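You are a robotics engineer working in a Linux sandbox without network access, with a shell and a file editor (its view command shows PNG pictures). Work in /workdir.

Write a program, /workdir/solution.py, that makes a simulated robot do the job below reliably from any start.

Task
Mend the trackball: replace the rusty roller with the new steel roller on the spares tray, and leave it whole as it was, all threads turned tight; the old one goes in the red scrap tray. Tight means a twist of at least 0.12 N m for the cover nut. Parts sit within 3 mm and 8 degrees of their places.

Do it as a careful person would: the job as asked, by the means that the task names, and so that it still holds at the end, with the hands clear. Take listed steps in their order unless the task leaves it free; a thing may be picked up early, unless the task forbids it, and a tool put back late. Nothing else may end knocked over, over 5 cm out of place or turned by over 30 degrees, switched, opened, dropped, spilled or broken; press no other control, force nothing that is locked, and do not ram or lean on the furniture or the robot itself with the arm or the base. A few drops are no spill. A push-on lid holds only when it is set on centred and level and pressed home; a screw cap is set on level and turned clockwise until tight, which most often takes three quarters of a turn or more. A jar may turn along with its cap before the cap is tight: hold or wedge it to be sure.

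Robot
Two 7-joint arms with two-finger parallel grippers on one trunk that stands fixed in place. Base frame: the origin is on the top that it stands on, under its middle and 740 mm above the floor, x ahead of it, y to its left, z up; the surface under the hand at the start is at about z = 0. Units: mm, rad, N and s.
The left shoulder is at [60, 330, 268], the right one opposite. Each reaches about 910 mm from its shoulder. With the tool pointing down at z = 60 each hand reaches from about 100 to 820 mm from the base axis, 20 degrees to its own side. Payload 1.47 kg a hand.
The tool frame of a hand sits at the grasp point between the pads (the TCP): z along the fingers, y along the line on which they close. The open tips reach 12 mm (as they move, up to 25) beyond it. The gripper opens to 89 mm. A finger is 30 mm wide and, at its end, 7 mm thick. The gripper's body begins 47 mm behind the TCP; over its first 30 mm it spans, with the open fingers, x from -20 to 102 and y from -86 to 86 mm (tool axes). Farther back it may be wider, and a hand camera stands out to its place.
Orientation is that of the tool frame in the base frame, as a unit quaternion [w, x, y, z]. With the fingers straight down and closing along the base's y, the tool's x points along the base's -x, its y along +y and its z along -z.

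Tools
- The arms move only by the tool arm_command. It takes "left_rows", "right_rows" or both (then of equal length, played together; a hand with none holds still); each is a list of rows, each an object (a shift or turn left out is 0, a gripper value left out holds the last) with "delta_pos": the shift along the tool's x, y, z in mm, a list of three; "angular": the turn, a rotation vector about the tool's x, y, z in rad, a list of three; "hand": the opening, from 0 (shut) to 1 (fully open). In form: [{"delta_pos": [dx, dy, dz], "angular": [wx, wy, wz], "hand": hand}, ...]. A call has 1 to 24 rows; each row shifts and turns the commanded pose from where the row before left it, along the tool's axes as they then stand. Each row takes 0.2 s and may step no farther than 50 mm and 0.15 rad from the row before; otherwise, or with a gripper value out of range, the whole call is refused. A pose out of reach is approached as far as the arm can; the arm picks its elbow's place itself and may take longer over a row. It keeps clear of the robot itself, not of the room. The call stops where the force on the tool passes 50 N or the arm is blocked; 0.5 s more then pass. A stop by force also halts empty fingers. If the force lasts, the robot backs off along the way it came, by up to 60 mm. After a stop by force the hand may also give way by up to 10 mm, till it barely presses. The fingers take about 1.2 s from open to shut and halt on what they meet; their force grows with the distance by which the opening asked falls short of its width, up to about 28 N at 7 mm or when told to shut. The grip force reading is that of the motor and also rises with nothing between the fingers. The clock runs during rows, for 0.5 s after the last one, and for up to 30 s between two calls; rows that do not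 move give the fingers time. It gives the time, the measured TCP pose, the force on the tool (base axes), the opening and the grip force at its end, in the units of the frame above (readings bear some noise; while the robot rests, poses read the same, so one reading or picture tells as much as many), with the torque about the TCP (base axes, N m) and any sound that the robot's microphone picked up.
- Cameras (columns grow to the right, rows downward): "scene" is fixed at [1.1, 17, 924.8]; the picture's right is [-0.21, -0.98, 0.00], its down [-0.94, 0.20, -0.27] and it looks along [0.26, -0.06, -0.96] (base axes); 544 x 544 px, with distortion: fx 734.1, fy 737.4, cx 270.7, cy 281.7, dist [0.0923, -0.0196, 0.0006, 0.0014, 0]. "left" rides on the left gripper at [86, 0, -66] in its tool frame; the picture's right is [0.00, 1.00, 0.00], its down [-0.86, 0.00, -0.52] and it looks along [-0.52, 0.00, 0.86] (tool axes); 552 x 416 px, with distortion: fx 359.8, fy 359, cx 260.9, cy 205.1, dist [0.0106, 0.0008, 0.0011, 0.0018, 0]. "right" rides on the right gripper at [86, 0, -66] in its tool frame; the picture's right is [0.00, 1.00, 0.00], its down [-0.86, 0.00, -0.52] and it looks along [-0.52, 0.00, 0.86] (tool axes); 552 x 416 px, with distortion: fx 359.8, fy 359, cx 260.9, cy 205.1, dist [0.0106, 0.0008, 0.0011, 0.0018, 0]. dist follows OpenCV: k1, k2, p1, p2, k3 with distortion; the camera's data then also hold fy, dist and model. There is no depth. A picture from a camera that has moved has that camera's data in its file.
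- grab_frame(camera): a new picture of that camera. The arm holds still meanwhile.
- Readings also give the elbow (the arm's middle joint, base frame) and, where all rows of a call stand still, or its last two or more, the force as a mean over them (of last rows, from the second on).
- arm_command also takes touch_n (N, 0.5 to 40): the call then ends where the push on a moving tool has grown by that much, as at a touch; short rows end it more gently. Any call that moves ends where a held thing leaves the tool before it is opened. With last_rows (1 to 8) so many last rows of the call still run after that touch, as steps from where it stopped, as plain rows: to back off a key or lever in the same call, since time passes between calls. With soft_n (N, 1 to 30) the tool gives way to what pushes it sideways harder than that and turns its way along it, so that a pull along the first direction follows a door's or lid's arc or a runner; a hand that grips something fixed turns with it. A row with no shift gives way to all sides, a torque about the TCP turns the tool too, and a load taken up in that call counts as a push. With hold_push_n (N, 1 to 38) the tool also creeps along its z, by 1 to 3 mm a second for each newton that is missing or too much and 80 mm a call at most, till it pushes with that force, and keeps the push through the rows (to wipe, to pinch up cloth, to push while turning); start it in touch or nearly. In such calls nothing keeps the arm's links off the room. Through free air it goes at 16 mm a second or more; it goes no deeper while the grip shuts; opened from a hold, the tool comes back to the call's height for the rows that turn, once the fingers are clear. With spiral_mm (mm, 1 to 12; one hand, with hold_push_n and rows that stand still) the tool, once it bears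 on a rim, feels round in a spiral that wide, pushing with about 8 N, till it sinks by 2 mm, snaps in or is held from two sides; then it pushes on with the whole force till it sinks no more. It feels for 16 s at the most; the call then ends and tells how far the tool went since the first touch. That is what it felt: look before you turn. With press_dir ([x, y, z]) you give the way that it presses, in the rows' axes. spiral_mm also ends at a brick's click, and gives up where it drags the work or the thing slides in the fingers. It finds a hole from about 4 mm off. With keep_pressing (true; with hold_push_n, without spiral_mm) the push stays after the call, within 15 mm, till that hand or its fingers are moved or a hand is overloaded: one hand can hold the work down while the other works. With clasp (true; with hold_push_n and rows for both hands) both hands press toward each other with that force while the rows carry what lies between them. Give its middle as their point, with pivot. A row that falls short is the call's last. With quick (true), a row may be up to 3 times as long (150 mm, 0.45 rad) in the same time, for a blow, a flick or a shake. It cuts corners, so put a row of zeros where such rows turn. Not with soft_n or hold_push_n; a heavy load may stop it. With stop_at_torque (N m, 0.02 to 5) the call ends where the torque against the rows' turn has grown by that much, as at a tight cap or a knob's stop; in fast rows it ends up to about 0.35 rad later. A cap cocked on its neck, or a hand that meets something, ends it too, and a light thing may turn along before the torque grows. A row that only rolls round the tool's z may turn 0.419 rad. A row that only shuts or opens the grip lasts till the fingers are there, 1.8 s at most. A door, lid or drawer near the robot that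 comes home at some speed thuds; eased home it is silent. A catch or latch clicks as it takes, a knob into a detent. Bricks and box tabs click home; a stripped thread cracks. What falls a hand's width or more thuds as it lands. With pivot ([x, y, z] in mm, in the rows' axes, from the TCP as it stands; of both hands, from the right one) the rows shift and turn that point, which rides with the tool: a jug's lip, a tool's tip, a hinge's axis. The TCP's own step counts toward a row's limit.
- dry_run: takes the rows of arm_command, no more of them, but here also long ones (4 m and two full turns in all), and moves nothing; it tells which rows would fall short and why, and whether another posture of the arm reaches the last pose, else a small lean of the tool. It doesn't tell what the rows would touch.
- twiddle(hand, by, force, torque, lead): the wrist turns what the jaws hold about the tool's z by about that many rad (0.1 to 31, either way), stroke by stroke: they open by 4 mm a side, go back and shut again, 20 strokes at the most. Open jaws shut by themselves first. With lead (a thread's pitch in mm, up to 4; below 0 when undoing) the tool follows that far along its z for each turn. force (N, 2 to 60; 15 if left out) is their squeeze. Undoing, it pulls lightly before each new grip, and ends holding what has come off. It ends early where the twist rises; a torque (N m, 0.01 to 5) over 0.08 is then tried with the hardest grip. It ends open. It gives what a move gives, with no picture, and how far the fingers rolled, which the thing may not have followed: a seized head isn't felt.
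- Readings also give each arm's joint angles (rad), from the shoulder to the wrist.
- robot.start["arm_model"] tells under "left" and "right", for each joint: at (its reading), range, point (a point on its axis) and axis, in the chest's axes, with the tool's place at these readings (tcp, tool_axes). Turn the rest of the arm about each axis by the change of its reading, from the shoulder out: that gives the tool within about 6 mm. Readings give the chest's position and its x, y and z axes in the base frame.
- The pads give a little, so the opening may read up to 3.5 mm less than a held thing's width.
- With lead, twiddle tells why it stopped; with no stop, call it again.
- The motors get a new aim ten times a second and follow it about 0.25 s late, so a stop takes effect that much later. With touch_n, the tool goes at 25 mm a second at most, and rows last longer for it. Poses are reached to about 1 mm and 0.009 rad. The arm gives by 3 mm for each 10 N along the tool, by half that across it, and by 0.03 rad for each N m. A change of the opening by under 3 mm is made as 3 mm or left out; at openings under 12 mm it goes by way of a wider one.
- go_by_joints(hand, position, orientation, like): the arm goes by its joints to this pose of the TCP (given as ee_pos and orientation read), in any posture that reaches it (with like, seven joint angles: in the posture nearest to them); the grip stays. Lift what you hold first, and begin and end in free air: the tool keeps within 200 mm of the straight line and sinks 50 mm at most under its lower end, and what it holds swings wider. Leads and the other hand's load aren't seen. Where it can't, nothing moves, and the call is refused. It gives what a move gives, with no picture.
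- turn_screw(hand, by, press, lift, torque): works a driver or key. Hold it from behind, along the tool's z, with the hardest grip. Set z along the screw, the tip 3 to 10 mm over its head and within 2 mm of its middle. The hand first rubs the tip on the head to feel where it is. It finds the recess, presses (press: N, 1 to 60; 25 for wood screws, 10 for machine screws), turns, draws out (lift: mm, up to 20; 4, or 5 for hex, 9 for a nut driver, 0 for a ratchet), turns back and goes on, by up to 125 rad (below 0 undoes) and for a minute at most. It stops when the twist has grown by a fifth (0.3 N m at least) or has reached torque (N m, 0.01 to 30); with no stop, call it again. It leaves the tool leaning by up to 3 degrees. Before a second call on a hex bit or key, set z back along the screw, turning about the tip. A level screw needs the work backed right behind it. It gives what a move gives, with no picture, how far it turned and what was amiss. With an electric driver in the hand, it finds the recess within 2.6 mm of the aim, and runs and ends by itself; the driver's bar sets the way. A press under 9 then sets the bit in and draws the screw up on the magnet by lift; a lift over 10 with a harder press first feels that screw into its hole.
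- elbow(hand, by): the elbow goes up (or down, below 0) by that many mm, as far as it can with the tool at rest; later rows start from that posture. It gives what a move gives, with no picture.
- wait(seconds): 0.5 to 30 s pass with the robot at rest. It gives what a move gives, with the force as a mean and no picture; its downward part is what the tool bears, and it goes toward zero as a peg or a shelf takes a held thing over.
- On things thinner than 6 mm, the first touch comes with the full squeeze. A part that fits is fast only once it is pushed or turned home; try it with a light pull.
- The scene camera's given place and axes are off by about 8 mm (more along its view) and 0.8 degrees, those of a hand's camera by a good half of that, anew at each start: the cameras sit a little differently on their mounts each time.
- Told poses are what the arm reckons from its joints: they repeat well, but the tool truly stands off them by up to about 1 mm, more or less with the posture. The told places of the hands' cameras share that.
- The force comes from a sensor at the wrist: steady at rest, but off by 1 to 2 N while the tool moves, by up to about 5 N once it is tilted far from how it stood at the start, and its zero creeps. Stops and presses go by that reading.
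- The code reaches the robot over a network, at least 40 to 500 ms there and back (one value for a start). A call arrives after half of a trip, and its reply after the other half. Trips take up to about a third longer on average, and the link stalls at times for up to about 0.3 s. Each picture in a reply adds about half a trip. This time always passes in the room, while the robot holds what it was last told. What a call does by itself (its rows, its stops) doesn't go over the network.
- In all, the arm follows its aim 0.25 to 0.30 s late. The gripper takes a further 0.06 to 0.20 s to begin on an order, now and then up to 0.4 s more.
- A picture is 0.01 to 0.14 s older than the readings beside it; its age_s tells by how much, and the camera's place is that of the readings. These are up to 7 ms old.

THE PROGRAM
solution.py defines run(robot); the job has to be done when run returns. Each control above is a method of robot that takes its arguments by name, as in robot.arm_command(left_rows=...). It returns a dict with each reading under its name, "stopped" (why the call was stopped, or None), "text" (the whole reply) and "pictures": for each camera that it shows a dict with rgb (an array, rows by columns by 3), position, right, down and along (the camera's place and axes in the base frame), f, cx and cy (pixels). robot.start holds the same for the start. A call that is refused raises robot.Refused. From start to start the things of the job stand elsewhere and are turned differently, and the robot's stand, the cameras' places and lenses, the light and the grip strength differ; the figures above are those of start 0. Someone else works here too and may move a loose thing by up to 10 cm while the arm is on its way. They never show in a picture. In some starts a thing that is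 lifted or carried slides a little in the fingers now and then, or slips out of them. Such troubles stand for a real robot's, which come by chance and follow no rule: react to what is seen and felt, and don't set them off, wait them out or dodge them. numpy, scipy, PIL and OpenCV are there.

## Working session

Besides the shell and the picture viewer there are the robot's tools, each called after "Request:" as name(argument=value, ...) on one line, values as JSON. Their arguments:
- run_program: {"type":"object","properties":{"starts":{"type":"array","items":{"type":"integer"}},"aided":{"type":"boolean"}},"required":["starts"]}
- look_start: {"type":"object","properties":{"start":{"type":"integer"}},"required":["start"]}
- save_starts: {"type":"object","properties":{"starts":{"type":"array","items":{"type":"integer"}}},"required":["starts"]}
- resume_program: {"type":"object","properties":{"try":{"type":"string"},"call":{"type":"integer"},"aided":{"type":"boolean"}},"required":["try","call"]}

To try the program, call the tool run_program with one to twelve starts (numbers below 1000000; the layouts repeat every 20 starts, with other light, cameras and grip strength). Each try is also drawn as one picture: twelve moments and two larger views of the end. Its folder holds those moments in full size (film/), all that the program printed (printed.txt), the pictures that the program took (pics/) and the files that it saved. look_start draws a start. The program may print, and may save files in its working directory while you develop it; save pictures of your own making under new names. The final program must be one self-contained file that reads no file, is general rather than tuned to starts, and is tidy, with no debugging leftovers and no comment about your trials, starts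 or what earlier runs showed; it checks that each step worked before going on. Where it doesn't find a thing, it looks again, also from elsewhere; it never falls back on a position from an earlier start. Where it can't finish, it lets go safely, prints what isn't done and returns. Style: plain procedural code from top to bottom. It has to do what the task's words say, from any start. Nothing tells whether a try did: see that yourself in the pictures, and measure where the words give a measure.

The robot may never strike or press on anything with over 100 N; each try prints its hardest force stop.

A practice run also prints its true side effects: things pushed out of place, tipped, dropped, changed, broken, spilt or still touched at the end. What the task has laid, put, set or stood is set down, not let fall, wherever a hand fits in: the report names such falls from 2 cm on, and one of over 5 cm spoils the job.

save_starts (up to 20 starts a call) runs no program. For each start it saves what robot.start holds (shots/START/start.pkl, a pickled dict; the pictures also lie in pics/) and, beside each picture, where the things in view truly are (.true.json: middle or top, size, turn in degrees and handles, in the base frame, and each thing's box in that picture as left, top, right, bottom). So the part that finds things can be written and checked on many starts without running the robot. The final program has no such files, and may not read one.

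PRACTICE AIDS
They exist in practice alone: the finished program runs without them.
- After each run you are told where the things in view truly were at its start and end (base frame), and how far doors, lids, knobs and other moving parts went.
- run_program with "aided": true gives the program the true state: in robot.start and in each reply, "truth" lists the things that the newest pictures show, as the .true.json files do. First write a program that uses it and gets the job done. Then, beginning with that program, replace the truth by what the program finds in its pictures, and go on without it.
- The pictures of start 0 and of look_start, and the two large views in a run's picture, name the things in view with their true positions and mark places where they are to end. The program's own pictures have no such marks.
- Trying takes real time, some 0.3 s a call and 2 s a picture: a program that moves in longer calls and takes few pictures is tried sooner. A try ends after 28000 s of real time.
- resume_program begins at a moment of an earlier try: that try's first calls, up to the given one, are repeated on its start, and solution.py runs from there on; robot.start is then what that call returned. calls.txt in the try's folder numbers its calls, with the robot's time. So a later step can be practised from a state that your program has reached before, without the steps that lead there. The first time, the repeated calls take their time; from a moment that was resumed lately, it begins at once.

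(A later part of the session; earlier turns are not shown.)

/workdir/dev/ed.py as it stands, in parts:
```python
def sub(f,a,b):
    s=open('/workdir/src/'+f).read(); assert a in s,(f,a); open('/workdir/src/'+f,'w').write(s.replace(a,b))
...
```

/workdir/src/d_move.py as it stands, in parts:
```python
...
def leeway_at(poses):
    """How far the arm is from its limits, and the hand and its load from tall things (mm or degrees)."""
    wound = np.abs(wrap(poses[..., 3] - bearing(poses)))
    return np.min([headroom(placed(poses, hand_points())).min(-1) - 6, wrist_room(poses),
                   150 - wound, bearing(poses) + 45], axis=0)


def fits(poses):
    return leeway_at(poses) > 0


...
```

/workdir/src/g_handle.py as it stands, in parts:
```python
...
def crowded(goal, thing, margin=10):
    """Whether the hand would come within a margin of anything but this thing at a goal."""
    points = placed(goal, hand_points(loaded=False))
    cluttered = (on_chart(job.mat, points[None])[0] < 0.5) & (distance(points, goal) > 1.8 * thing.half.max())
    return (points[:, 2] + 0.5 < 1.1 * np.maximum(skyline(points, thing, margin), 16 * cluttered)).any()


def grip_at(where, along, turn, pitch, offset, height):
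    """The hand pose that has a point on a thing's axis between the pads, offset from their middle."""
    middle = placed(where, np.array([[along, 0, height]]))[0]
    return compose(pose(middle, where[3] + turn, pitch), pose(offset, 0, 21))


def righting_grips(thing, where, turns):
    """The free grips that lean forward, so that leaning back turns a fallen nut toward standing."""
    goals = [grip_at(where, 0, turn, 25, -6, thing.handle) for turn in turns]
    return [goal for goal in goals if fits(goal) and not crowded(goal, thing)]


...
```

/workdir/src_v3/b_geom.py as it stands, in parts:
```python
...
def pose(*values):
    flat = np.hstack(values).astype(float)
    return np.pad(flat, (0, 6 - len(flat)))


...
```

```bash
cd /workdir; cat src/g_handle.py
```

```text
# ---------------------------------------------------------------- handling

def approach(thing, plan, opening=None):
    """Hover over one of the goals that plan() gives, until a look bears out where the thing is."""
    for _ in range(3):
        if not thing.sure:
            if job.held:
                raise Trouble(f'the {thing.name} is not where it was')
            find(thing)
        if opening:
            jaws(opening)
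        before, goal = thing.pose, travel(plan())
        view = look()
        if job.held:
            refit(view)
        thing.sure = sight(thing, view)
        if thing.sure and distance(before, thing.pose) < 5:
            return min(plan(), key=lambda other: np.abs(wrap(other - goal)).sum())
    thing.doubts.append(thing.pose)
    raise Trouble(f'the {thing.name} cannot be made out from above')


def sink(goal, beyond=0.0, push=5.0):
    """Go down to a goal, or till something is touched; return the height that is left."""
    near = raised(goal, min(15, max(0, hand()[2] - goal[2])))
    if not move(near, 6, touch_n=6):
        move(near)
        move(raised(goal, -beyond), 1 if job.held else 3, touch_n=push)
    if job.held and gap() < job.held.widths[0]:
        raise Trouble(f'the {job.held.name} slipped out')
    return hand()[2] - goal[2]


def lengthwise(thing, goal):
    """Whether the jaws would close on a roller's ends."""
    return thing in (OLD, NEW) and abs(wrap(goal[3] - thing.pose[3], 180)) > 45


def crowded(goal, thing, margin=10):
    """Whether the hand would come within a margin of anything but this thing at a goal."""
    points = placed(goal, hand_points(loaded=False))
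    cluttered = (on_chart(job.mat, points[None])[0] < 0.5) & (distance(points, goal) > 1.8 * thing.half.max())
    return (points[:, 2] + 0.5 < 1.1 * np.maximum(skyline(points, thing, margin), 16 * cluttered)).any()


def grip_at(where, along, turn, pitch, offset, height):
    """The hand pose that has a point on a thing's axis between the pads, offset from their middle."""
    middle = placed(where, np.array([[along, 0, height]]))[0]
    return compose(pose(middle, where[3] + turn, pitch), pose(offset, 0, 21))


def righting_grips(thing, where, turns):
    """The free grips that lean forward, so that leaning back turns a fallen nut toward standing."""
    goals = [grip_at(where, 0, turn, 25, -6, thing.handle) for turn in turns]
    return [goal for goal in goals if fits(goal) and not crowded(goal, thing)]


def grips(thing):
    """Hand poses that grip a thing, those that are clear, upright and by its middle first."""
    def cost(goal):
        wound = abs(wrap(goal[3] - bearing(goal)))
        offset = distance(goal, thing.pose) > 3 or lengthwise(thing, goal)
        strained = wrist_room(goal) < 12 or wound > 145
        no_way_back = thing is COVER and not fits(compose(CASE.pose, compose(invert(COVER.pose), goal)))
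        return (crowded(goal, thing, 1), crowded(goal, thing), no_way_back,
                round(abs(goal[4])) + 12 * strained, offset, wound > 120)

    turns = (90, -90) if thing is COVER else (0, 180) if thing.period else np.arange(0, 360, 30) + 50 * thing.misses
    handles = odd = [(0, turn) for turn in turns]
    if thing in (OLD, NEW):
        high = -19 * np.copysign(1, thing.pose[4])
        odd = [(high, 0), (high, 180), (-high, 0), (-high, 180), (0, 90), (0, -90)]
        handles = odd if abs(thing.pose[4]) > 8 or thing.misses % 3 == 2 else handles + odd
    stances = [(pitch, -10 * np.sign(pitch)) for pitch in (0, -15, -25, 15, -35, 25, -45, 35)]
    if thing in NUTS:
        stances += [(0, 10), (0, -10)]
    goals = [grip_at(thing.pose, *handle, pitch, offset, thing.handle) for pitch, offset in stances
             for handle in (odd if pitch else handles)]
    goals.sort(key=cost)
    if thing.fallen and thing.misses % 3 < 2:
        return sorted(righting_grips(thing, thing.pose, [0] if thing.period else turns), key=cost) + goals
    return goals


def pinch_flange(goal):
    """Shift the grip along a roller till it is on a flange, from which the fingers part cleanly."""
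    for shift in (1, -1, 1.6, -1.6, 0.5, -0.5, 2.4, -2.4, 0):
        if SHAFT < gap() < OLD.widths[1]:
            return
        jaws(28)
        move(compose(goal, pose(shift)), 1, touch_n=6)
        jaws(0)


def grip(thing):
    """Find a thing and shut the jaws on it."""
    goal = approach(thing, lambda: grips(thing), thing.opening)
    extra = 33 * lengthwise(thing, goal)
    if extra:
        jaws(thing.opening + extra)
    if sink(goal) < 5.5:
        jaws(0)
        if thing is OLD and not extra:
            pinch_flange(goal)
        if thing.widths[0] < gap() - extra < thing.widths[1]:
            return
    thing.sure, thing.misses = False, thing.misses + 1
    raise Trouble(f'the grip on the {thing.name} missed')


def take(thing):
    grip(thing)
    if not thing.period:
        thing.pose = pose(thing.pose[:3], hand()[3])
    job.held, job.grasp = thing, compose(invert(hand()), thing.pose)
    if distance(job.grasp, np.zeros(2)) < 30 and abs(hand()[4]) < 5:
        job.grasp[1] = 0
    for other in THINGS:
        if thing in (other, other.on):
            other.on = None


def refit(view):
    """Note how the load sits in the hand, for it may have slid."""
    thing = job.held
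    spread = {COVER.name: [0.3, 2, 1, 0.5, 0.3, 3], BALL.name: [2, 0.3, 0.5],
              NUTS[0].name: [1.5, 0.3, 0.5]}.get(thing.name, [2, 0.3, 0.5, 0.5, 3])
    where, worth = settle(thing.shape, [view], compose(hand(), job.grasp), spread, masked=False)
    if worth > 0.6 * thing.least:
        job.grasp = compose(invert(hand()), where)


def shed():
    """Let go of a roller's shaft; a finger may jam between the flanges, so feel if it has come along."""
    for _ in range(12):
        here = hand()
        jaws(28)
        move(raised(here, 15), 8)
        jaws(0)
        if gap() < job.held.widths[0]:
            return
        sink(here, 0, 2)


def let_go():
    """Open the jaws a little and rise clear."""
    if job.held:
        job.held.pose = compose(hand(), job.grasp)
        if gap() < SHAFT:
            shed()
        job.held = None
    if job.now['right_finger_force'] > 4:
        jaws(max(gap() + 7, 23) if gap() < 25 else gap() + 14)
    move(hovering(hand()), 15)


def is_down(top):
    """Press lightly on a place with shut jaws, and tell whether something's top is at that height."""
    jaws(0)
    left = sink(raised(top, TIP), 4, 4)
    move(hovering(hand()), 15)
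    return abs(left) < 2.3


def holding(targets):
    """The hand poses that bring the load to these poses."""
    return [compose(target, invert(job.grasp)) for target in targets]


def on_chart(layer, points):
    return sample(np.float32(layer), (points[..., 1::-1] - CHART[0, 0, 1::-1]) / CELL)


def free_spots(thing, near):
    """Poses on the bare mat for a thing: those with room around them and near a pose first."""
    bare = job.mat * (skyline(CHART, margin=2) == 0) * (headroom(CHART) > 6)
    if thing in NUTS and CASE.on is COVER:
        for kept in free_spots(COVER, COVER.pose)[:1]:
            bare *= (np.abs((CHART - kept[:3]) @ axes(kept))[..., :2] > COVER.half + 4).any(-1)
    room = CELL * cv2.distanceTransform(np.uint8(np.pad(bare, 1)), cv2.DIST_L2, 5)[1:-1, 1:-1]
    least = 7 if thing is COVER else 18
    spots = CHART[::5, ::5][room[::5, ::5] > thing.half[1] + least]
    spots = spots[(distance(spots, SHOULDER) > 240) & (distance(spots, SHOULDER) < 700)]
    turns = np.arange(-90, 91, 15 if thing is COVER else 45)
    poses = spread_out(spots + [0, 0, thing.rest], near[3] + turns)
    if not len(poses):
        return poses
    spare = on_chart(room, placed(poses, thing.underside)).min(1) - least
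    cost = (distance(poses, near) + 0.7 * np.abs(poses[:, 3] - near[3]) + 8 * np.maximum(0, 12 - spare)
            + 2 * np.maximum(0, 220 - distance(poses, np.zeros(2))))
    return poses[spare > 0][np.argsort(cost[spare > 0])]


def set_downs(thing):
    """Hand poses that set the load on the mat; a fallen nut is turned toward standing if it can be."""
    near = pose(MIDDLE + [70, 0], 0, 40) if thing.fallen else compose(hand(), job.grasp)
    spots = sorted(free_spots(thing, near)[:600],
                   key=lambda spot: thing.fallen and not righting_grips(thing, spot, [0]))
    level = holding(spots)
    righted = [raised(goal, 1 - placed(goal, hand_points())[:, 2].min())
               for goal in holding(spot + pose(0, 0, 0, 0, -75) for spot in spots if thing.fallen)]
    for goal in righted + level:
        lean = np.abs(goal[4:])
        if lean[0] < 5 or (lean < [55, 20]).all() and not crowded(goal, thing):
            yield goal
    yield from (goal for goal in level if abs(goal[4]) < 55)


def put_aside():
    """Set the load down on the bare mat."""
    thing = job.held
    for _ in range(4):
        goal = travel(set_downs(thing))
        if sink(goal, 6, 2) < 5:
            let_go()
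            thing.pose, thing.sure = pose(thing.pose[:2], thing.rest, thing.pose[3]), not thing.fallen
            return
        blocked = compose(goal, job.grasp)
        job.mat[distance(CHART, blocked) < thing.half[1] + 10] = 0
    raise Trouble(f'there is no room to put the {thing.name} down')


def take_square(thing):
    """Take a thing upright and by its middle, if need be by way of a better spot on the mat."""
    for _ in range(5):
        take(thing)
        if (distance(job.grasp, np.zeros(2)) < 5 and np.abs(job.grasp[4:]).max() < 8
                and abs(hand()[4]) < 5 and not lengthwise(thing, hand()) and not thing.fallen):
            return
        put_aside()
    raise Trouble(f'the {thing.name} cannot be gripped squarely')


def seat(goal, slack):
    """Lower the load till it rests at most slack above a goal, feeling about if it is held up."""
    for shift in ((0, 0), (0, 0), (0.9, 0), (-0.9, 0), (0, 1.2), (0, -1.2), (1.8, 0), (-1.8, 0)):
        left = sink(compose(goal, pose(shift)), 4, 2)
        if left < slack:
            return
        if left > 16:
            break
        move(raised(hand(), 3))
    raise Trouble(f'the {job.held.name} does not go into its place')


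def lies_at(thing, where, shift, tilt=6):
    return (thing.sure and np.linalg.norm(thing.pose[:3] - where[:3]) < shift
            and (not thing.period or np.abs([wrap(thing.pose[3] - where[3], 180), *thing.pose[4:]]).max() < tilt))


def bring(thing, base, places, slack, done):
    """Move a thing to one of some places on another thing, and see that it lies there."""
    if not base.sure:
        find(base)
    if not thing.sure:
        find(thing)
    if not done():
        take_square(thing)
        goal = approach(base, lambda: holding(compose(base.pose, place) for place in places))
        seat(goal, slack if gap() > SHAFT else 4)
        let_go()
        thing.pose = compose(goal, job.grasp)
        thing.sure = examine(thing, thing.pose)
        if not done():
            base.sure = False
            raise Trouble(f'the {thing.name} does not lie as it should')
    thing.on = base
```

```bash
cd /workdir; cp -r src src_v4; cat > /tmp/e.py <<'E'
exec(open('/workdir/dev/ed.py').read())
g='/workdir/src/g_handle.py'
sub(g,'''def righting_grips(thing, where, turns):
    """The free grips that lean forward, so that leaning back turns a fallen nut toward standing."""
    goals = [grip_at(where, 0, turn, 25, -6, thing.handle) for turn in turns]
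    return [goal for goal in goals if fits(goal) and not crowded(goal, thing)]
''','''def righting_grips(thing, where, turns, spare=0):
    """The free grips by the fingers' back corners, from which leaning back turns a fallen nut over."""
    goals = [grip_at(where, 0, turn, 10, 8, thing.handle) for turn in turns]
    return [goal for goal in goals if leeway_at(goal) > spare and not crowded(goal, thing, 10 + spare)]
''')
sub(g,"not righting_grips(thing, spot, [0]))","not righting_grips(thing, spot, [0], 12))")
sub(g,"spot + pose(0, 0, 0, 0, -75)","spot + pose(0, 0, 0, 0, -70)")
sub(g,"(lean < [55, 20]).all()","(lean < [63, 20]).all()")
E
cat dev/ed.py; python /tmp/e.py; cat dev/drill.py; cat dev/trace.py
```

```text
def sub(f,a,b):
    s=open('/workdir/src/'+f).read(); assert a in s,(f,a); open('/workdir/src/'+f,'w').write(s.replace(a,b))
def between(f,a,b,new):
    s=open('/workdir/src/'+f).read(); i=s.index(a); j=s.index(b,i) if b else len(s); open('/workdir/src/'+f,'w').write(s[:i]+new+s[j:])


# ================================================================ drills
RNG = np.random.default_rng(int(time.time()))
def drop_nut(nut, k):
    take_square(nut)
    if k == 1:
        goal = travel(holding(free_spots(nut, pose(MIDDLE + [50, 0], 0, 40))[:600]))
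        move(pose(goal[:2], 60, goal[3], -45))
    else:
        edges = [compose(CASE.pose, pose(x, y, 50, yaw)) for x, y in ((88, 0), (-88, 0), (0, 63), (0, -63)) for yaw in (0, 90, 180, 270)]
        edges.sort(key=lambda e: distance(e, MIDDLE + [60, 0]) + 30 * k * RNG.random())
        goal = travel(holding(edges))
    jaws(30)
    log('DROPPED', k, hand())
    job.held, nut.sure, nut.pose = None, False, pose(goal[:2], 6)
def repark(nut):
    take_square(nut); put_aside(); nut.sure = examine(nut, nut.pose)
def take_cover_off():
    for k in range(3):
        if not (attempt(drop_nut, NUTS[1], k) and attempt(repark, NUTS[1])): log('DRILL FAILED'); print('DRILL FAILED', k); break
    raise SystemError('drill over')


# ================================================================ development trace
import pickle, time, traceback
np.set_printoptions(precision=1, suppress=True, linewidth=220)
META = []; DEPTH = [0]; TRUTH = [None]
TNAME = {'case': 'trackball case', 'cover': 'trackball cover', 'nut': 'cover nut'}
TZ = {'case': 22, 'cover': 46, 'scrap tray': 12}
def log(*a):
    with open('log.txt', 'a') as f: print('%6.1f' % job.now['time_s'], '  ' * DEPTH[0], *a, file=f)
def terr(thing, where=None):
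    where = thing.pose if where is None else where
    T = [t for t in TRUTH[0] or [] if t['name'] == TNAME.get(thing.name, thing.name) and 'centre' in t]
    if not T or where is None: return ''
    c = placed(where, np.array([[0, 0, TZ.get(thing.name, 0)]]))[0]
    t = min(T, key=lambda t: np.linalg.norm(c - t['centre']))
    return 'ERR %s yaw %.1f tilt %s' % (c - t['centre'], wrap(where[3] - t['yaw'], 180) if thing.period else 0, t.get('tilt'))
class Spy:
    def __init__(self, robot): self.r = robot; self.n = 0; self.start = robot.start; self.Refused = robot.Refused
    def __getattr__(self, name):
        f = getattr(self.r, name)
        def call(**kw):
            r = f(**kw); self.n += 1
            if name == 'grab_frame':
                TRUTH[0] = r.get('truth')
                META.append(dict(call=self.n, hand=hand(), gap=gap(), truth=TRUTH[0], mount=job.mount, pic={k: v for k, v in r['pictures']['right'].items() if k != 'rgb'}))
                cv2.imwrite('v%03d.png' % (len(META) - 1), r['pictures']['right']['rgb'][..., ::-1])
            elif name == 'dry_run':
                if 'short' in r['text']: log('dry:', np.array(job.now['right_joint angles'][:3]), r['text'][28:200].replace('\n', ' '))
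            else:
                job.now = r
                heard = [l for l in r['text'].split('\n') if 'sound' in l or 'heard' in l or 'thud' in l]
                if (r['stopped'] and not any(k in kw for k in ('touch_n', 'stop_at_torque'))) or heard or 'short' in r['text'] or (r['stopped'] and 'grew' not in r['stopped'] and 'changed by as much' not in r['stopped']):
                    log('CALL', self.n, r['stopped'], heard, 'short' in r['text'], hand(), r['right_wrist_force'], gap())
            return r
        return call
def short(x):
    if isinstance(x, SimpleNamespace): return getattr(x, 'name', 'view')
    if isinstance(x, np.ndarray): return str(x) if x.size < 8 else 'array'
    if isinstance(x, (float, np.floating)): return '%.2f' % x
    if isinstance(x, (int, bool, np.bool_, str)) or x is None: return str(x)
    return '.'
def traced(name, enter=False, after=None):
    f = globals()[name]
    def g(*a, **k):
        if enter: log('>', name, *map(short, a), '(call %d)' % job.robot.n, np.array(job.now['right_joint angles'][:3])); DEPTH[0] += 1
        try: r = f(*a, **k)
        except Trouble as e:
            if enter: log('!!', name, e)
            raise
        finally:
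            if enter: DEPTH[0] -= 1
        if after: log(name, *after(r, *a))
        return r
    g.__name__ = name; globals()[name] = g
WORTH = []
_settle = settle
def settle(*a, **k):
    r = _settle(*a, **k); WORTH.append(r); return r
for n in 'get_bearings take_nut_off take_cover_off take_ball_out find_rusty_roller scrap_old_roller fit_new_roller put_ball_in put_cover_on put_nut_on put_trackball_back shift_trackball shed is_down tighten start_nut find put_aside'.split(): traced(n, True)
traced('sight', after=lambda r, t, v: (t.name, 'v%d' % (len(META) - 1), r, '%.2f' % WORTH[-1][1], WORTH[-1][0], terr(t, WORTH[-1][0])))
traced('examine', after=lambda r, t, g: (t.name, 'v%d' % (len(META) - 1), r, g[:3], '->', t.pose, 'fallen' * t.fallen, terr(t), BEST[-len(t.forms):]))
BEST = [None]
_search = search
def search(*a):
    r = _search(*a); BEST.append(' '.join('%.2f' % w for p, w in r[:2])); return r
traced('refit', after=lambda r, v: (job.held.name, 'v%d' % (len(META) - 1), '%.2f' % WORTH[-1][1], job.grasp, terr(job.held, compose(hand(), job.grasp))))
traced('sink', after=lambda r, g, *a: ('left %.1f' % r, 'xy', hand()[:2] - g[:2], g, job.now['right_wrist_force']))
traced('take', after=lambda r, t: (t.name, 'gap', gap(), 'force', job.now['right_finger_force'], job.grasp))
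traced('pinch_flange', after=lambda r, g: (gap(), compose(invert(g), hand())[:3]))
_gbj = go_by_joints
def go_by_joints(*a):
    j = np.array(job.now['right_joint angles']); h = hand(); _gbj(*a); log('BY JOINTS', j, h, '->', np.array(job.now['right_joint angles']))
traced('threaded', after=lambda r: (r, gap(), hand()[:3]))
traced('firm_up', after=lambda r, idle: ('%.3f' % r, job.now['right_finger_force'], idle, hand()[3]))
traced('calibrate', after=lambda r, *a: (r, terr(COVER, r), job.mount))
traced('chart', after=lambda r, *a: (np.array(job.leaflet) * [1, 100, 1],))
_twist = twist
def twist(d, p, **k):
    r = _twist(d, p, **k)
    if k: log('twist', round(d), r, hand(), job.now['right_wrist_force'], job.now['right_wrist_torque'], [round(n.undone) for n in NUTS])
    return r
_run = run
def run(robot):
    job.now = robot.start; t0 = time.process_time()
    try: _run(Spy(robot))
    except Exception as e:
        log(traceback.format_exc()); print('CRASH', repr(e))
    log('END cpu %.0f' % (time.process_time() - t0), 'calls', job.robot.n, 'pics', len(META))
    pickle.dump(META, open('meta.pkl', 'wb'))Traceback (most recent call last):
  File "/tmp/e.py", line 3, in <module>
    sub(g,'''def righting_grips(thing, where, turns):
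    ~~~^^^^^^^^^^^^^^^^^^^^^^^^^^^^^^^^^^^^^^^^^^^^^^
        """The free grips that lean forward, so that leaning back turns a fallen nut toward standing."""
        ^^^^^^^^^^^^^^^^^^^^^^^^^^^^^^^^^^^^^^^^^^^^^^^^^^^^^^^^^^^^^^^^^^^^^^^^^^^^^^^^^^^^^^^^^^^^^^^^
    ...<5 lines>...
        return [goal for goal in goals if leeway_at(goal) > spare and not crowded(goal, thing, 10 + spare)]
        ^^^^^^^^^^^^^^^^^^^^^^^^^^^^^^^^^^^^^^^^^^^^^^^^^^^^^^^^^^^^^^^^^^^^^^^^^^^^^^^^^^^^^^^^^^^^^^^^^^^
    ''')
    ^^^^
  File "<string>", line 2, in sub
FileNotFoundError: [Errno 2] No such file or directory: '/workdir/src//workdir/src/g_handle.py'
```

```bash
cd /workdir; sed -i "s#g='/workdir/src/g_handle.py'#g='g_handle.py'#" /tmp/e.py; echo "sub('c_things.py','6, 6, 2.5, fallen=True','6, 6, 3, fallen=True')" >> /tmp/e.py; python /tmp/e.py; ./build.sh; diff -r src src_v4
```

```text
1363 solution.py
diff -r src/c_things.py src_v4/c_things.py
77c77
< ON_ITS_HEAD = form(NUT_FOOT, 0.5, 0, (9, 9), 6, 6, 3, fallen=True)
---
> ON_ITS_HEAD = form(NUT_FOOT, 0.5, 0, (9, 9), 6, 6, 2.5, fallen=True)
diff -r src/g_handle.py src_v4/g_handle.py
52,55c52,55
< def righting_grips(thing, where, turns, spare=0):
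<     """The free grips by the fingers' back corners, from which leaning back turns a fallen nut over."""
<     goals = [grip_at(where, 0, turn, 10, 8, thing.handle) for turn in turns]
<     return [goal for goal in goals if leeway_at(goal) > spare and not crowded(goal, thing, 10 + spare)]
---
> def righting_grips(thing, where, turns):
>     """The free grips that lean forward, so that leaning back turns a fallen nut toward standing."""
>     goals = [grip_at(where, 0, turn, 25, -6, thing.handle) for turn in turns]
>     return [goal for goal in goals if fits(goal) and not crowded(goal, thing)]
198c198
<                    key=lambda spot: thing.fallen and not righting_grips(thing, spot, [0], 12))
---
>                    key=lambda spot: thing.fallen and not righting_grips(thing, spot, [0]))
201c201
<                for goal in holding(spot + pose(0, 0, 0, 0, -70) for spot in spots if thing.fallen)]
---
>                for goal in holding(spot + pose(0, 0, 0, 0, -75) for spot in spots if thing.fallen)]
204c204
<         if lean[0] < 5 or (lean < [63, 20]).all() and not crowded(goal, thing):
---
>         if lean[0] < 5 or (lean < [55, 20]).all() and not crowded(goal, thing):
```

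Request:
run_program(starts=[41,42,46,47,48,51,57,58,45,60,70,63], aided=true)

```text
start 41: the program ran to its end; ended at 912 s after 581 calls; force stops 0; side effects: none; picture: runs/032_start41/film.png
truly, at the start (base frame, mm): trackball case middle [218.0, -97.0, 22.0], turned -98.0 degrees; steel roller middle [391.0, -211.0, 8.0], turned -105.0 degrees; ball middle [218.0, -97.0, 41.0], turned -98.0 degrees; trackball cover middle [218.0, -97.0, 46.0], turned -98.0 degrees; cover nut middle [228.0, -30.0, 44.0], turned -98.0 degrees; cover nut middle [208.0, -164.0, 44.0], turned -98.0 degrees; red scrap tray top [388.0, 94.0, 4.0], turned 88.0 degrees; scrap tray middle [388.0, 94.0, 12.0], turned -92.0 degrees; leaflet middle [560.0, -81.0, 133.0], turned -90.0 degrees; spares tray middle [260.0, -380.0, 8.0], turned -73.0 degrees
truly, at the end (base frame, mm): trackball case middle [217.0, -99.0, 22.0], turned -98.0 degrees; steel roller middle [240.0, -102.0, 22.0], turned -98.0 degrees; ball middle [217.0, -99.0, 41.0], turned -94.0 degrees; trackball cover middle [217.0, -98.0, 46.0], turned -98.0 degrees; cover nut middle [226.0, -31.0, 44.0], turned 144.0 degrees; cover nut middle [207.0, -166.0, 44.0], turned -100.0 degrees; rusty roller middle [388.0, 98.0, 12.0], turned 88.0 degrees; red scrap tray top [388.0, 94.0, 4.0], turned 88.0 degrees; scrap tray middle [388.0, 94.0, 12.0], turned -92.0 degrees; leaflet middle [560.0, -81.0, 133.0], turned -90.0 degrees
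The trackball is mended.

start 42: the program ran to its end; ended at 1067 s after 713 calls; force stops 1, the hardest at 71 N; side effects: none; picture: runs/032_start42/film.png
truly, at the start (base frame, mm): trackball case middle [278.0, -134.0, 22.0], turned -40.0 degrees; steel roller middle [356.0, -302.0, 8.0], turned 65.0 degrees; ball middle [278.0, -134.0, 41.0], turned -40.0 degrees; trackball cover middle [278.0, -134.0, 46.0], turned -40.0 degrees; cover nut middle [226.0, -90.0, 44.0], turned -40.0 degrees; cover nut middle [329.0, -177.0, 44.0], turned -40.0 degrees; red scrap tray top [363.0, 119.0, 4.0], turned 74.0 degrees; leaflet middle [556.0, -125.0, 133.0], turned -95.0 degrees; spares tray middle [241.0, -371.0, 8.0], turned -103.0 degrees; scrap tray middle [363.0, 119.0, 12.0], turned -106.0 degrees
truly, at the end (base frame, mm): trackball case middle [277.0, -133.0, 22.0], turned -40.0 degrees; ball middle [277.0, -133.0, 41.0], turned -37.0 degrees; trackball cover middle [277.0, -132.0, 46.0], turned -40.0 degrees; cover nut middle [225.0, -90.0, 44.0], turned 110.0 degrees; cover nut middle [329.0, -177.0, 44.0], turned 97.0 degrees; rusty roller middle [363.0, 119.0, 12.0], turned 73.0 degrees; red scrap tray top [363.0, 119.0, 4.0], turned 74.0 degrees; scrap tray middle [363.0, 119.0, 12.0], turned -106.0 degrees; spares tray middle [241.0, -371.0, 8.0], turned -103.0 degrees; leaflet middle [556.0, -125.0, 133.0], turned -95.0 degrees
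fit_new_roller: the steel roller does not lie as it should
put_nut_on: the nut slipped out
put_nut_on: the grip on the nut missed
The trackball is mended.

start 46: the program ran to its end; ended at 962 s after 654 calls; force stops 0; side effects: none; picture: runs/032_start46/film.png
truly, at the start (base frame, mm): trackball case middle [161.0, -51.0, 22.0], turned -65.0 degrees; steel roller middle [356.0, -107.0, 8.0], turned 156.0 degrees; ball middle [161.0, -51.0, 41.0], turned -65.0 degrees; trackball cover middle [161.0, -51.0, 46.0], turned -65.0 degrees; cover nut middle [133.0, 11.0, 44.0], turned -65.0 degrees; cover nut middle [190.0, -113.0, 44.0], turned -65.0 degrees; red scrap tray top [380.0, 104.0, 4.0], turned 94.0 degrees; leaflet middle [558.0, -105.0, 133.0], turned -95.0 degrees; scrap tray middle [380.0, 104.0, 12.0], turned -86.0 degrees; spares tray middle [292.0, -363.0, 8.0], turned -60.0 degrees
truly, at the end (base frame, mm): trackball case middle [161.0, -53.0, 22.0], turned -66.0 degrees; ball middle [161.0, -53.0, 41.0], turned -65.0 degrees; trackball cover middle [161.0, -53.0, 46.0], turned -66.0 degrees; cover nut middle [133.0, 9.0, 44.0], turned 39.0 degrees; cover nut middle [188.0, -115.0, 44.0], turned 168.0 degrees; rusty roller middle [380.0, 107.0, 12.0], turned 94.0 degrees; red scrap tray top [380.0, 104.0, 4.0], turned 94.0 degrees; scrap tray middle [380.0, 104.0, 12.0], turned -86.0 degrees; spares tray middle [292.0, -363.0, 8.0], turned -60.0 degrees; leaflet middle [558.0, -105.0, 133.0], turned -95.0 degrees
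The trackball is mended.

start 47: the program ran to its end; ended at 920 s after 648 calls; force stops 0; side effects: none; picture: runs/032_start47/film.png
truly, at the start (base frame, mm): trackball case middle [188.0, -103.0, 22.0], turned -63.0 degrees; steel roller middle [346.0, -201.0, 8.0], turned 122.0 degrees; ball middle [188.0, -103.0, 41.0], turned -63.0 degrees; trackball cover middle [188.0, -103.0, 46.0], turned -63.0 degrees; cover nut middle [157.0, -43.0, 44.0], turned -63.0 degrees; cover nut middle [219.0, -163.0, 44.0], turned -63.0 degrees; red scrap tray top [313.0, 107.0, 4.0], turned 90.0 degrees; leaflet middle [488.0, -85.0, 133.0], turned -89.0 degrees; scrap tray middle [313.0, 107.0, 12.0], turned -90.0 degrees; spares tray middle [228.0, -353.0, 8.0], turned -101.0 degrees
truly, at the end (base frame, mm): trackball case middle [187.0, -105.0, 22.0], turned -63.0 degrees; ball middle [187.0, -105.0, 41.0], turned -63.0 degrees; trackball cover middle [188.0, -105.0, 46.0], turned -64.0 degrees; cover nut middle [157.0, -44.0, 44.0], turned 15.0 degrees; cover nut middle [218.0, -166.0, 44.0], turned -41.0 degrees; rusty roller middle [313.0, 107.0, 12.0], turned -90.0 degrees; red scrap tray top [313.0, 107.0, 4.0], turned 90.0 degrees; scrap tray middle [313.0, 107.0, 12.0], turned -90.0 degrees; leaflet middle [488.0, -85.0, 133.0], turned -89.0 degrees; spares tray middle [228.0, -353.0, 8.0], turned -101.0 degrees
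The trackball is mended.

start 48: the program ran to its end; ended at 1123 s after 684 calls; force stops 0; side effects: none; picture: runs/032_start48/film.png
truly, at the start (base frame, mm): trackball case middle [155.0, -106.0, 22.0], turned -77.0 degrees; steel roller middle [366.0, -159.0, 8.0], turned -35.0 degrees; ball middle [155.0, -106.0, 41.0], turned -77.0 degrees; trackball cover middle [155.0, -106.0, 46.0], turned -77.0 degrees; cover nut middle [139.0, -40.0, 44.0], turned -77.0 degrees; cover nut middle [170.0, -172.0, 44.0], turned -77.0 degrees; red scrap tray top [368.0, 79.0, 4.0], turned 83.0 degrees; scrap tray middle [368.0, 79.0, 12.0], turned -97.0 degrees; leaflet middle [539.0, -145.0, 133.0], turned -92.0 degrees; spares tray middle [270.0, -369.0, 8.0], turned -82.0 degrees
truly, at the end (base frame, mm): trackball case middle [155.0, -107.0, 22.0], turned -76.0 degrees; steel roller middle [177.0, -101.0, 22.0], turned 104.0 degrees; ball middle [155.0, -107.0, 41.0], turned -75.0 degrees; trackball cover middle [155.0, -106.0, 46.0], turned -76.0 degrees; cover nut middle [138.0, -41.0, 44.0], turned 26.0 degrees; cover nut middle [171.0, -173.0, 44.0], turned 145.0 degrees; rusty roller middle [369.0, 83.0, 12.0], turned 83.0 degrees; red scrap tray top [368.0, 79.0, 4.0], turned 83.0 degrees; scrap tray middle [368.0, 79.0, 12.0], turned -97.0 degrees; spares tray middle [270.0, -369.0, 8.0], turned -82.0 degrees; leaflet middle [539.0, -145.0, 133.0], turned -92.0 degrees
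The trackball is mended.

start 51: the program ran to its end; ended at 948 s after 606 calls; force stops 0; side effects: none; picture: runs/032_start51/film.png
truly, at the start (base frame, mm): trackball case middle [191.0, 77.0, 22.0], turned -34.0 degrees; steel roller middle [238.0, -107.0, 8.0], turned -137.0 degrees; ball middle [191.0, 77.0, 41.0], turned -34.0 degrees; trackball cover middle [191.0, 77.0, 46.0], turned -34.0 degrees; cover nut middle [135.0, 115.0, 44.0], turned -34.0 degrees; cover nut middle [247.0, 38.0, 44.0], turned -34.0 degrees; red scrap tray top [373.0, 175.0, 4.0], turned 88.0 degrees; leaflet middle [552.0, -22.0, 133.0], turned -94.0 degrees; scrap tray middle [373.0, 175.0, 12.0], turned -92.0 degrees
truly, at the end (base frame, mm): trackball case middle [190.0, 75.0, 22.0], turned -35.0 degrees; ball middle [190.0, 75.0, 41.0], turned -35.0 degrees; trackball cover middle [190.0, 75.0, 46.0], turned -34.0 degrees; cover nut middle [135.0, 113.0, 44.0], turned 69.0 degrees; cover nut middle [246.0, 36.0, 44.0], turned -178.0 degrees; rusty roller middle [372.0, 175.0, 12.0], turned 88.0 degrees; red scrap tray top [373.0, 175.0, 4.0], turned 88.0 degrees; scrap tray middle [373.0, 175.0, 12.0], turned -92.0 degrees; leaflet middle [552.0, -22.0, 133.0], turned -94.0 degrees
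The trackball is mended.

start 57: the program ran to its end; ended at 1187 s after 682 calls; force stops 0; side effects: none; picture: runs/032_start57/film.png
truly, at the start (base frame, mm): trackball case middle [193.0, -116.0, 22.0], turned -123.0 degrees; steel roller middle [331.0, -195.0, 8.0], turned -174.0 degrees; ball middle [193.0, -116.0, 41.0], turned -123.0 degrees; trackball cover middle [193.0, -116.0, 46.0], turned -123.0 degrees; cover nut middle [230.0, -59.0, 44.0], turned -123.0 degrees; cover nut middle [156.0, -173.0, 44.0], turned -123.0 degrees; red scrap tray top [382.0, 46.0, 4.0], turned 107.0 degrees; spares tray middle [306.0, -354.0, 8.0], turned -88.0 degrees; leaflet middle [571.0, -137.0, 133.0], turned -91.0 degrees; scrap tray middle [382.0, 46.0, 12.0], turned -73.0 degrees
truly, at the end (base frame, mm): trackball case middle [192.0, -118.0, 22.0], turned -123.0 degrees; ball middle [192.0, -118.0, 41.0], turned -122.0 degrees; trackball cover middle [193.0, -117.0, 46.0], turned -123.0 degrees; cover nut middle [229.0, -60.0, 44.0], turned 62.0 degrees; cover nut middle [155.0, -175.0, 44.0], turned 64.0 degrees; rusty roller middle [381.0, 49.0, 12.0], turned 107.0 degrees; red scrap tray top [382.0, 46.0, 4.0], turned 107.0 degrees; scrap tray middle [382.0, 46.0, 12.0], turned -73.0 degrees; spares tray middle [306.0, -354.0, 8.0], turned -88.0 degrees; leaflet middle [571.0, -137.0, 133.0], turned -91.0 degrees
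put_nut_on: the nut did not catch its thread
The trackball is mended.

start 58: the program ran to its end; ended at 993 s after 632 calls; force stops 0; side effects: none; picture: runs/032_start58/film.png
truly, at the start (base frame, mm): trackball case middle [190.0, -59.0, 22.0], turned -79.0 degrees; steel roller middle [330.0, -195.0, 8.0], turned 53.0 degrees; ball middle [190.0, -59.0, 41.0], turned -79.0 degrees; trackball cover middle [190.0, -59.0, 46.0], turned -79.0 degrees; cover nut middle [177.0, 8.0, 44.0], turned -79.0 degrees; cover nut middle [204.0, -126.0, 44.0], turned -79.0 degrees; red scrap tray top [350.0, 81.0, 4.0], turned 97.0 degrees; leaflet middle [569.0, -148.0, 133.0], turned -88.0 degrees; scrap tray middle [350.0, 81.0, 12.0], turned -83.0 degrees; spares tray middle [277.0, -348.0, 8.0], turned -54.0 degrees
truly, at the end (base frame, mm): trackball case middle [189.0, -61.0, 22.0], turned -78.0 degrees; steel roller middle [212.0, -56.0, 22.0], turned -78.0 degrees; ball middle [189.0, -61.0, 41.0], turned -78.0 degrees; trackball cover middle [189.0, -61.0, 46.0], turned -79.0 degrees; cover nut middle [176.0, 6.0, 44.0], turned 90.0 degrees; cover nut middle [203.0, -127.0, 44.0], turned -77.0 degrees; rusty roller middle [350.0, 84.0, 12.0], turned 98.0 degrees; red scrap tray top [350.0, 81.0, 4.0], turned 97.0 degrees; scrap tray middle [350.0, 81.0, 12.0], turned -83.0 degrees; spares tray middle [277.0, -348.0, 8.0], turned -54.0 degrees; leaflet middle [569.0, -148.0, 133.0], turned -88.0 degrees
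put_nut_on: the grip on the nut missed
The trackball is mended.

start 45: the program ran to its end; ended at 1166 s after 640 calls; force stops 0; side effects: none; picture: runs/032_start45/film.png
truly, at the start (base frame, mm): trackball case middle [314.0, -99.0, 22.0], turned -125.0 degrees; steel roller middle [342.0, -308.0, 15.0], turned 39.0 degrees; ball middle [314.0, -99.0, 41.0], turned -125.0 degrees; trackball cover middle [314.0, -99.0, 46.0], turned -125.0 degrees; cover nut middle [352.0, -43.0, 44.0], turned -125.0 degrees; cover nut middle [275.0, -155.0, 44.0], turned -125.0 degrees; red scrap tray top [373.0, 94.0, 4.0], turned 73.0 degrees; leaflet middle [559.0, -95.0, 133.0], turned -91.0 degrees; spares tray middle [272.0, -339.0, 8.0], turned -93.0 degrees; scrap tray middle [373.0, 94.0, 12.0], turned -107.0 degrees
truly, at the end (base frame, mm): trackball case middle [312.0, -101.0, 22.0], turned -125.0 degrees; ball middle [312.0, -101.0, 41.0], turned -125.0 degrees; trackball cover middle [312.0, -101.0, 46.0], turned -125.0 degrees; cover nut middle [351.0, -45.0, 44.0], turned -60.0 degrees; cover nut middle [273.0, -157.0, 44.0], turned 70.0 degrees; rusty roller middle [372.0, 95.0, 12.0], turned 105.0 degrees; red scrap tray top [373.0, 94.0, 4.0], turned 73.0 degrees; scrap tray middle [373.0, 94.0, 12.0], turned -107.0 degrees; leaflet middle [559.0, -95.0, 133.0], turned -91.0 degrees; spares tray middle [272.0, -339.0, 8.0], turned -93.0 degrees
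take_ball_out: the cover is not where it was
The trackball is mended.

start 60: the program ran to its end; ended at 1239 s after 705 calls; force stops 0; side effects: none; picture: runs/032_start60/film.png
truly, at the start (base frame, mm): trackball case middle [248.0, -97.0, 22.0], turned -106.0 degrees; steel roller middle [100.0, -177.0, 8.0], turned 139.0 degrees; ball middle [248.0, -97.0, 41.0], turned -106.0 degrees; trackball cover middle [248.0, -97.0, 46.0], turned -106.0 degrees; cover nut middle [266.0, -32.0, 44.0], turned -106.0 degrees; cover nut middle [230.0, -163.0, 44.0], turned -106.0 degrees; red scrap tray top [323.0, 87.0, 4.0], turned 86.0 degrees; leaflet middle [506.0, -133.0, 133.0], turned -84.0 degrees; scrap tray middle [323.0, 87.0, 12.0], turned -94.0 degrees; spares tray middle [224.0, -320.0, 8.0], turned -84.0 degrees
truly, at the end (base frame, mm): trackball case middle [247.0, -100.0, 22.0], turned -105.0 degrees; ball middle [247.0, -100.0, 41.0], turned -106.0 degrees; trackball cover middle [247.0, -99.0, 46.0], turned -105.0 degrees; cover nut middle [265.0, -35.0, 44.0], turned -168.0 degrees; cover nut middle [229.0, -166.0, 44.0], turned 118.0 degrees; rusty roller middle [324.0, 85.0, 12.0], turned 116.0 degrees; red scrap tray top [323.0, 87.0, 4.0], turned 86.0 degrees; scrap tray middle [323.0, 87.0, 12.0], turned -94.0 degrees; leaflet middle [506.0, -133.0, 133.0], turned -84.0 degrees; spares tray middle [224.0, -320.0, 8.0], turned -84.0 degrees
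fit_new_roller: the steel roller does not lie as it should
put_cover_on: the grip on the cover missed
The trackball is mended.

start 70: the program ran to its end; ended at 934 s after 591 calls; force stops 0; side effects: none; picture: runs/032_start70/film.png
truly, at the start (base frame, mm): trackball case middle [307.0, -36.0, 22.0], turned -102.0 degrees; steel roller middle [159.0, -108.0, 8.0], turned 71.0 degrees; ball middle [307.0, -36.0, 41.0], turned -102.0 degrees; trackball cover middle [307.0, -36.0, 46.0], turned -102.0 degrees; cover nut middle [320.0, 30.0, 44.0], turned -102.0 degrees; cover nut middle [293.0, -103.0, 44.0], turned -102.0 degrees; red scrap tray top [394.0, 163.0, 4.0], turned 88.0 degrees; scrap tray middle [394.0, 163.0, 12.0], turned -92.0 degrees; leaflet middle [565.0, -41.0, 133.0], turned -88.0 degrees; spares tray middle [296.0, -284.0, 8.0], turned -108.0 degrees
truly, at the end (base frame, mm): trackball case middle [307.0, -39.0, 22.0], turned -102.0 degrees; ball middle [307.0, -39.0, 41.0], turned -102.0 degrees; trackball cover middle [307.0, -39.0, 46.0], turned -102.0 degrees; cover nut middle [321.0, 27.0, 44.0], turned 59.0 degrees; cover nut middle [292.0, -105.0, 44.0], turned 123.0 degrees; rusty roller middle [395.0, 167.0, 12.0], turned 88.0 degrees; red scrap tray top [394.0, 163.0, 4.0], turned 88.0 degrees; scrap tray middle [394.0, 163.0, 12.0], turned -92.0 degrees; leaflet middle [565.0, -41.0, 133.0], turned -88.0 degrees; spares tray middle [296.0, -284.0, 8.0], turned -108.0 degrees
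The trackball is mended.

start 63: the program ran to its end; ended at 956 s after 626 calls; force stops 0; side effects: none; picture: runs/032_start63/film.png
truly, at the start (base frame, mm): trackball case middle [285.0, -74.0, 22.0], turned -78.0 degrees; steel roller middle [116.0, -243.0, 8.0], turned -18.0 degrees; ball middle [285.0, -74.0, 41.0], turned -78.0 degrees; trackball cover middle [285.0, -74.0, 46.0], turned -78.0 degrees; cover nut middle [271.0, -7.0, 44.0], turned -78.0 degrees; cover nut middle [299.0, -141.0, 44.0], turned -78.0 degrees; red scrap tray top [312.0, 167.0, 4.0], turned 86.0 degrees; leaflet middle [514.0, -33.0, 133.0], turned -91.0 degrees; scrap tray middle [312.0, 167.0, 12.0], turned -94.0 degrees; spares tray middle [253.0, -307.0, 8.0], turned -70.0 degrees
truly, at the end (base frame, mm): trackball case middle [284.0, -74.0, 22.0], turned -77.0 degrees; ball middle [284.0, -74.0, 41.0], turned -76.0 degrees; trackball cover middle [284.0, -73.0, 46.0], turned -77.0 degrees; cover nut middle [269.0, -8.0, 44.0], turned 38.0 degrees; cover nut middle [299.0, -140.0, 44.0], turned 135.0 degrees; rusty roller middle [312.0, 166.0, 12.0], turned -94.0 degrees; red scrap tray top [312.0, 167.0, 4.0], turned 86.0 degrees; scrap tray middle [312.0, 167.0, 12.0], turned -94.0 degrees; leaflet middle [514.0, -33.0, 133.0], turned -91.0 degrees; spares tray middle [253.0, -307.0, 8.0], turned -70.0 degrees
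put_nut_on: the arm was stopped on its way
The trackball is mended.
```

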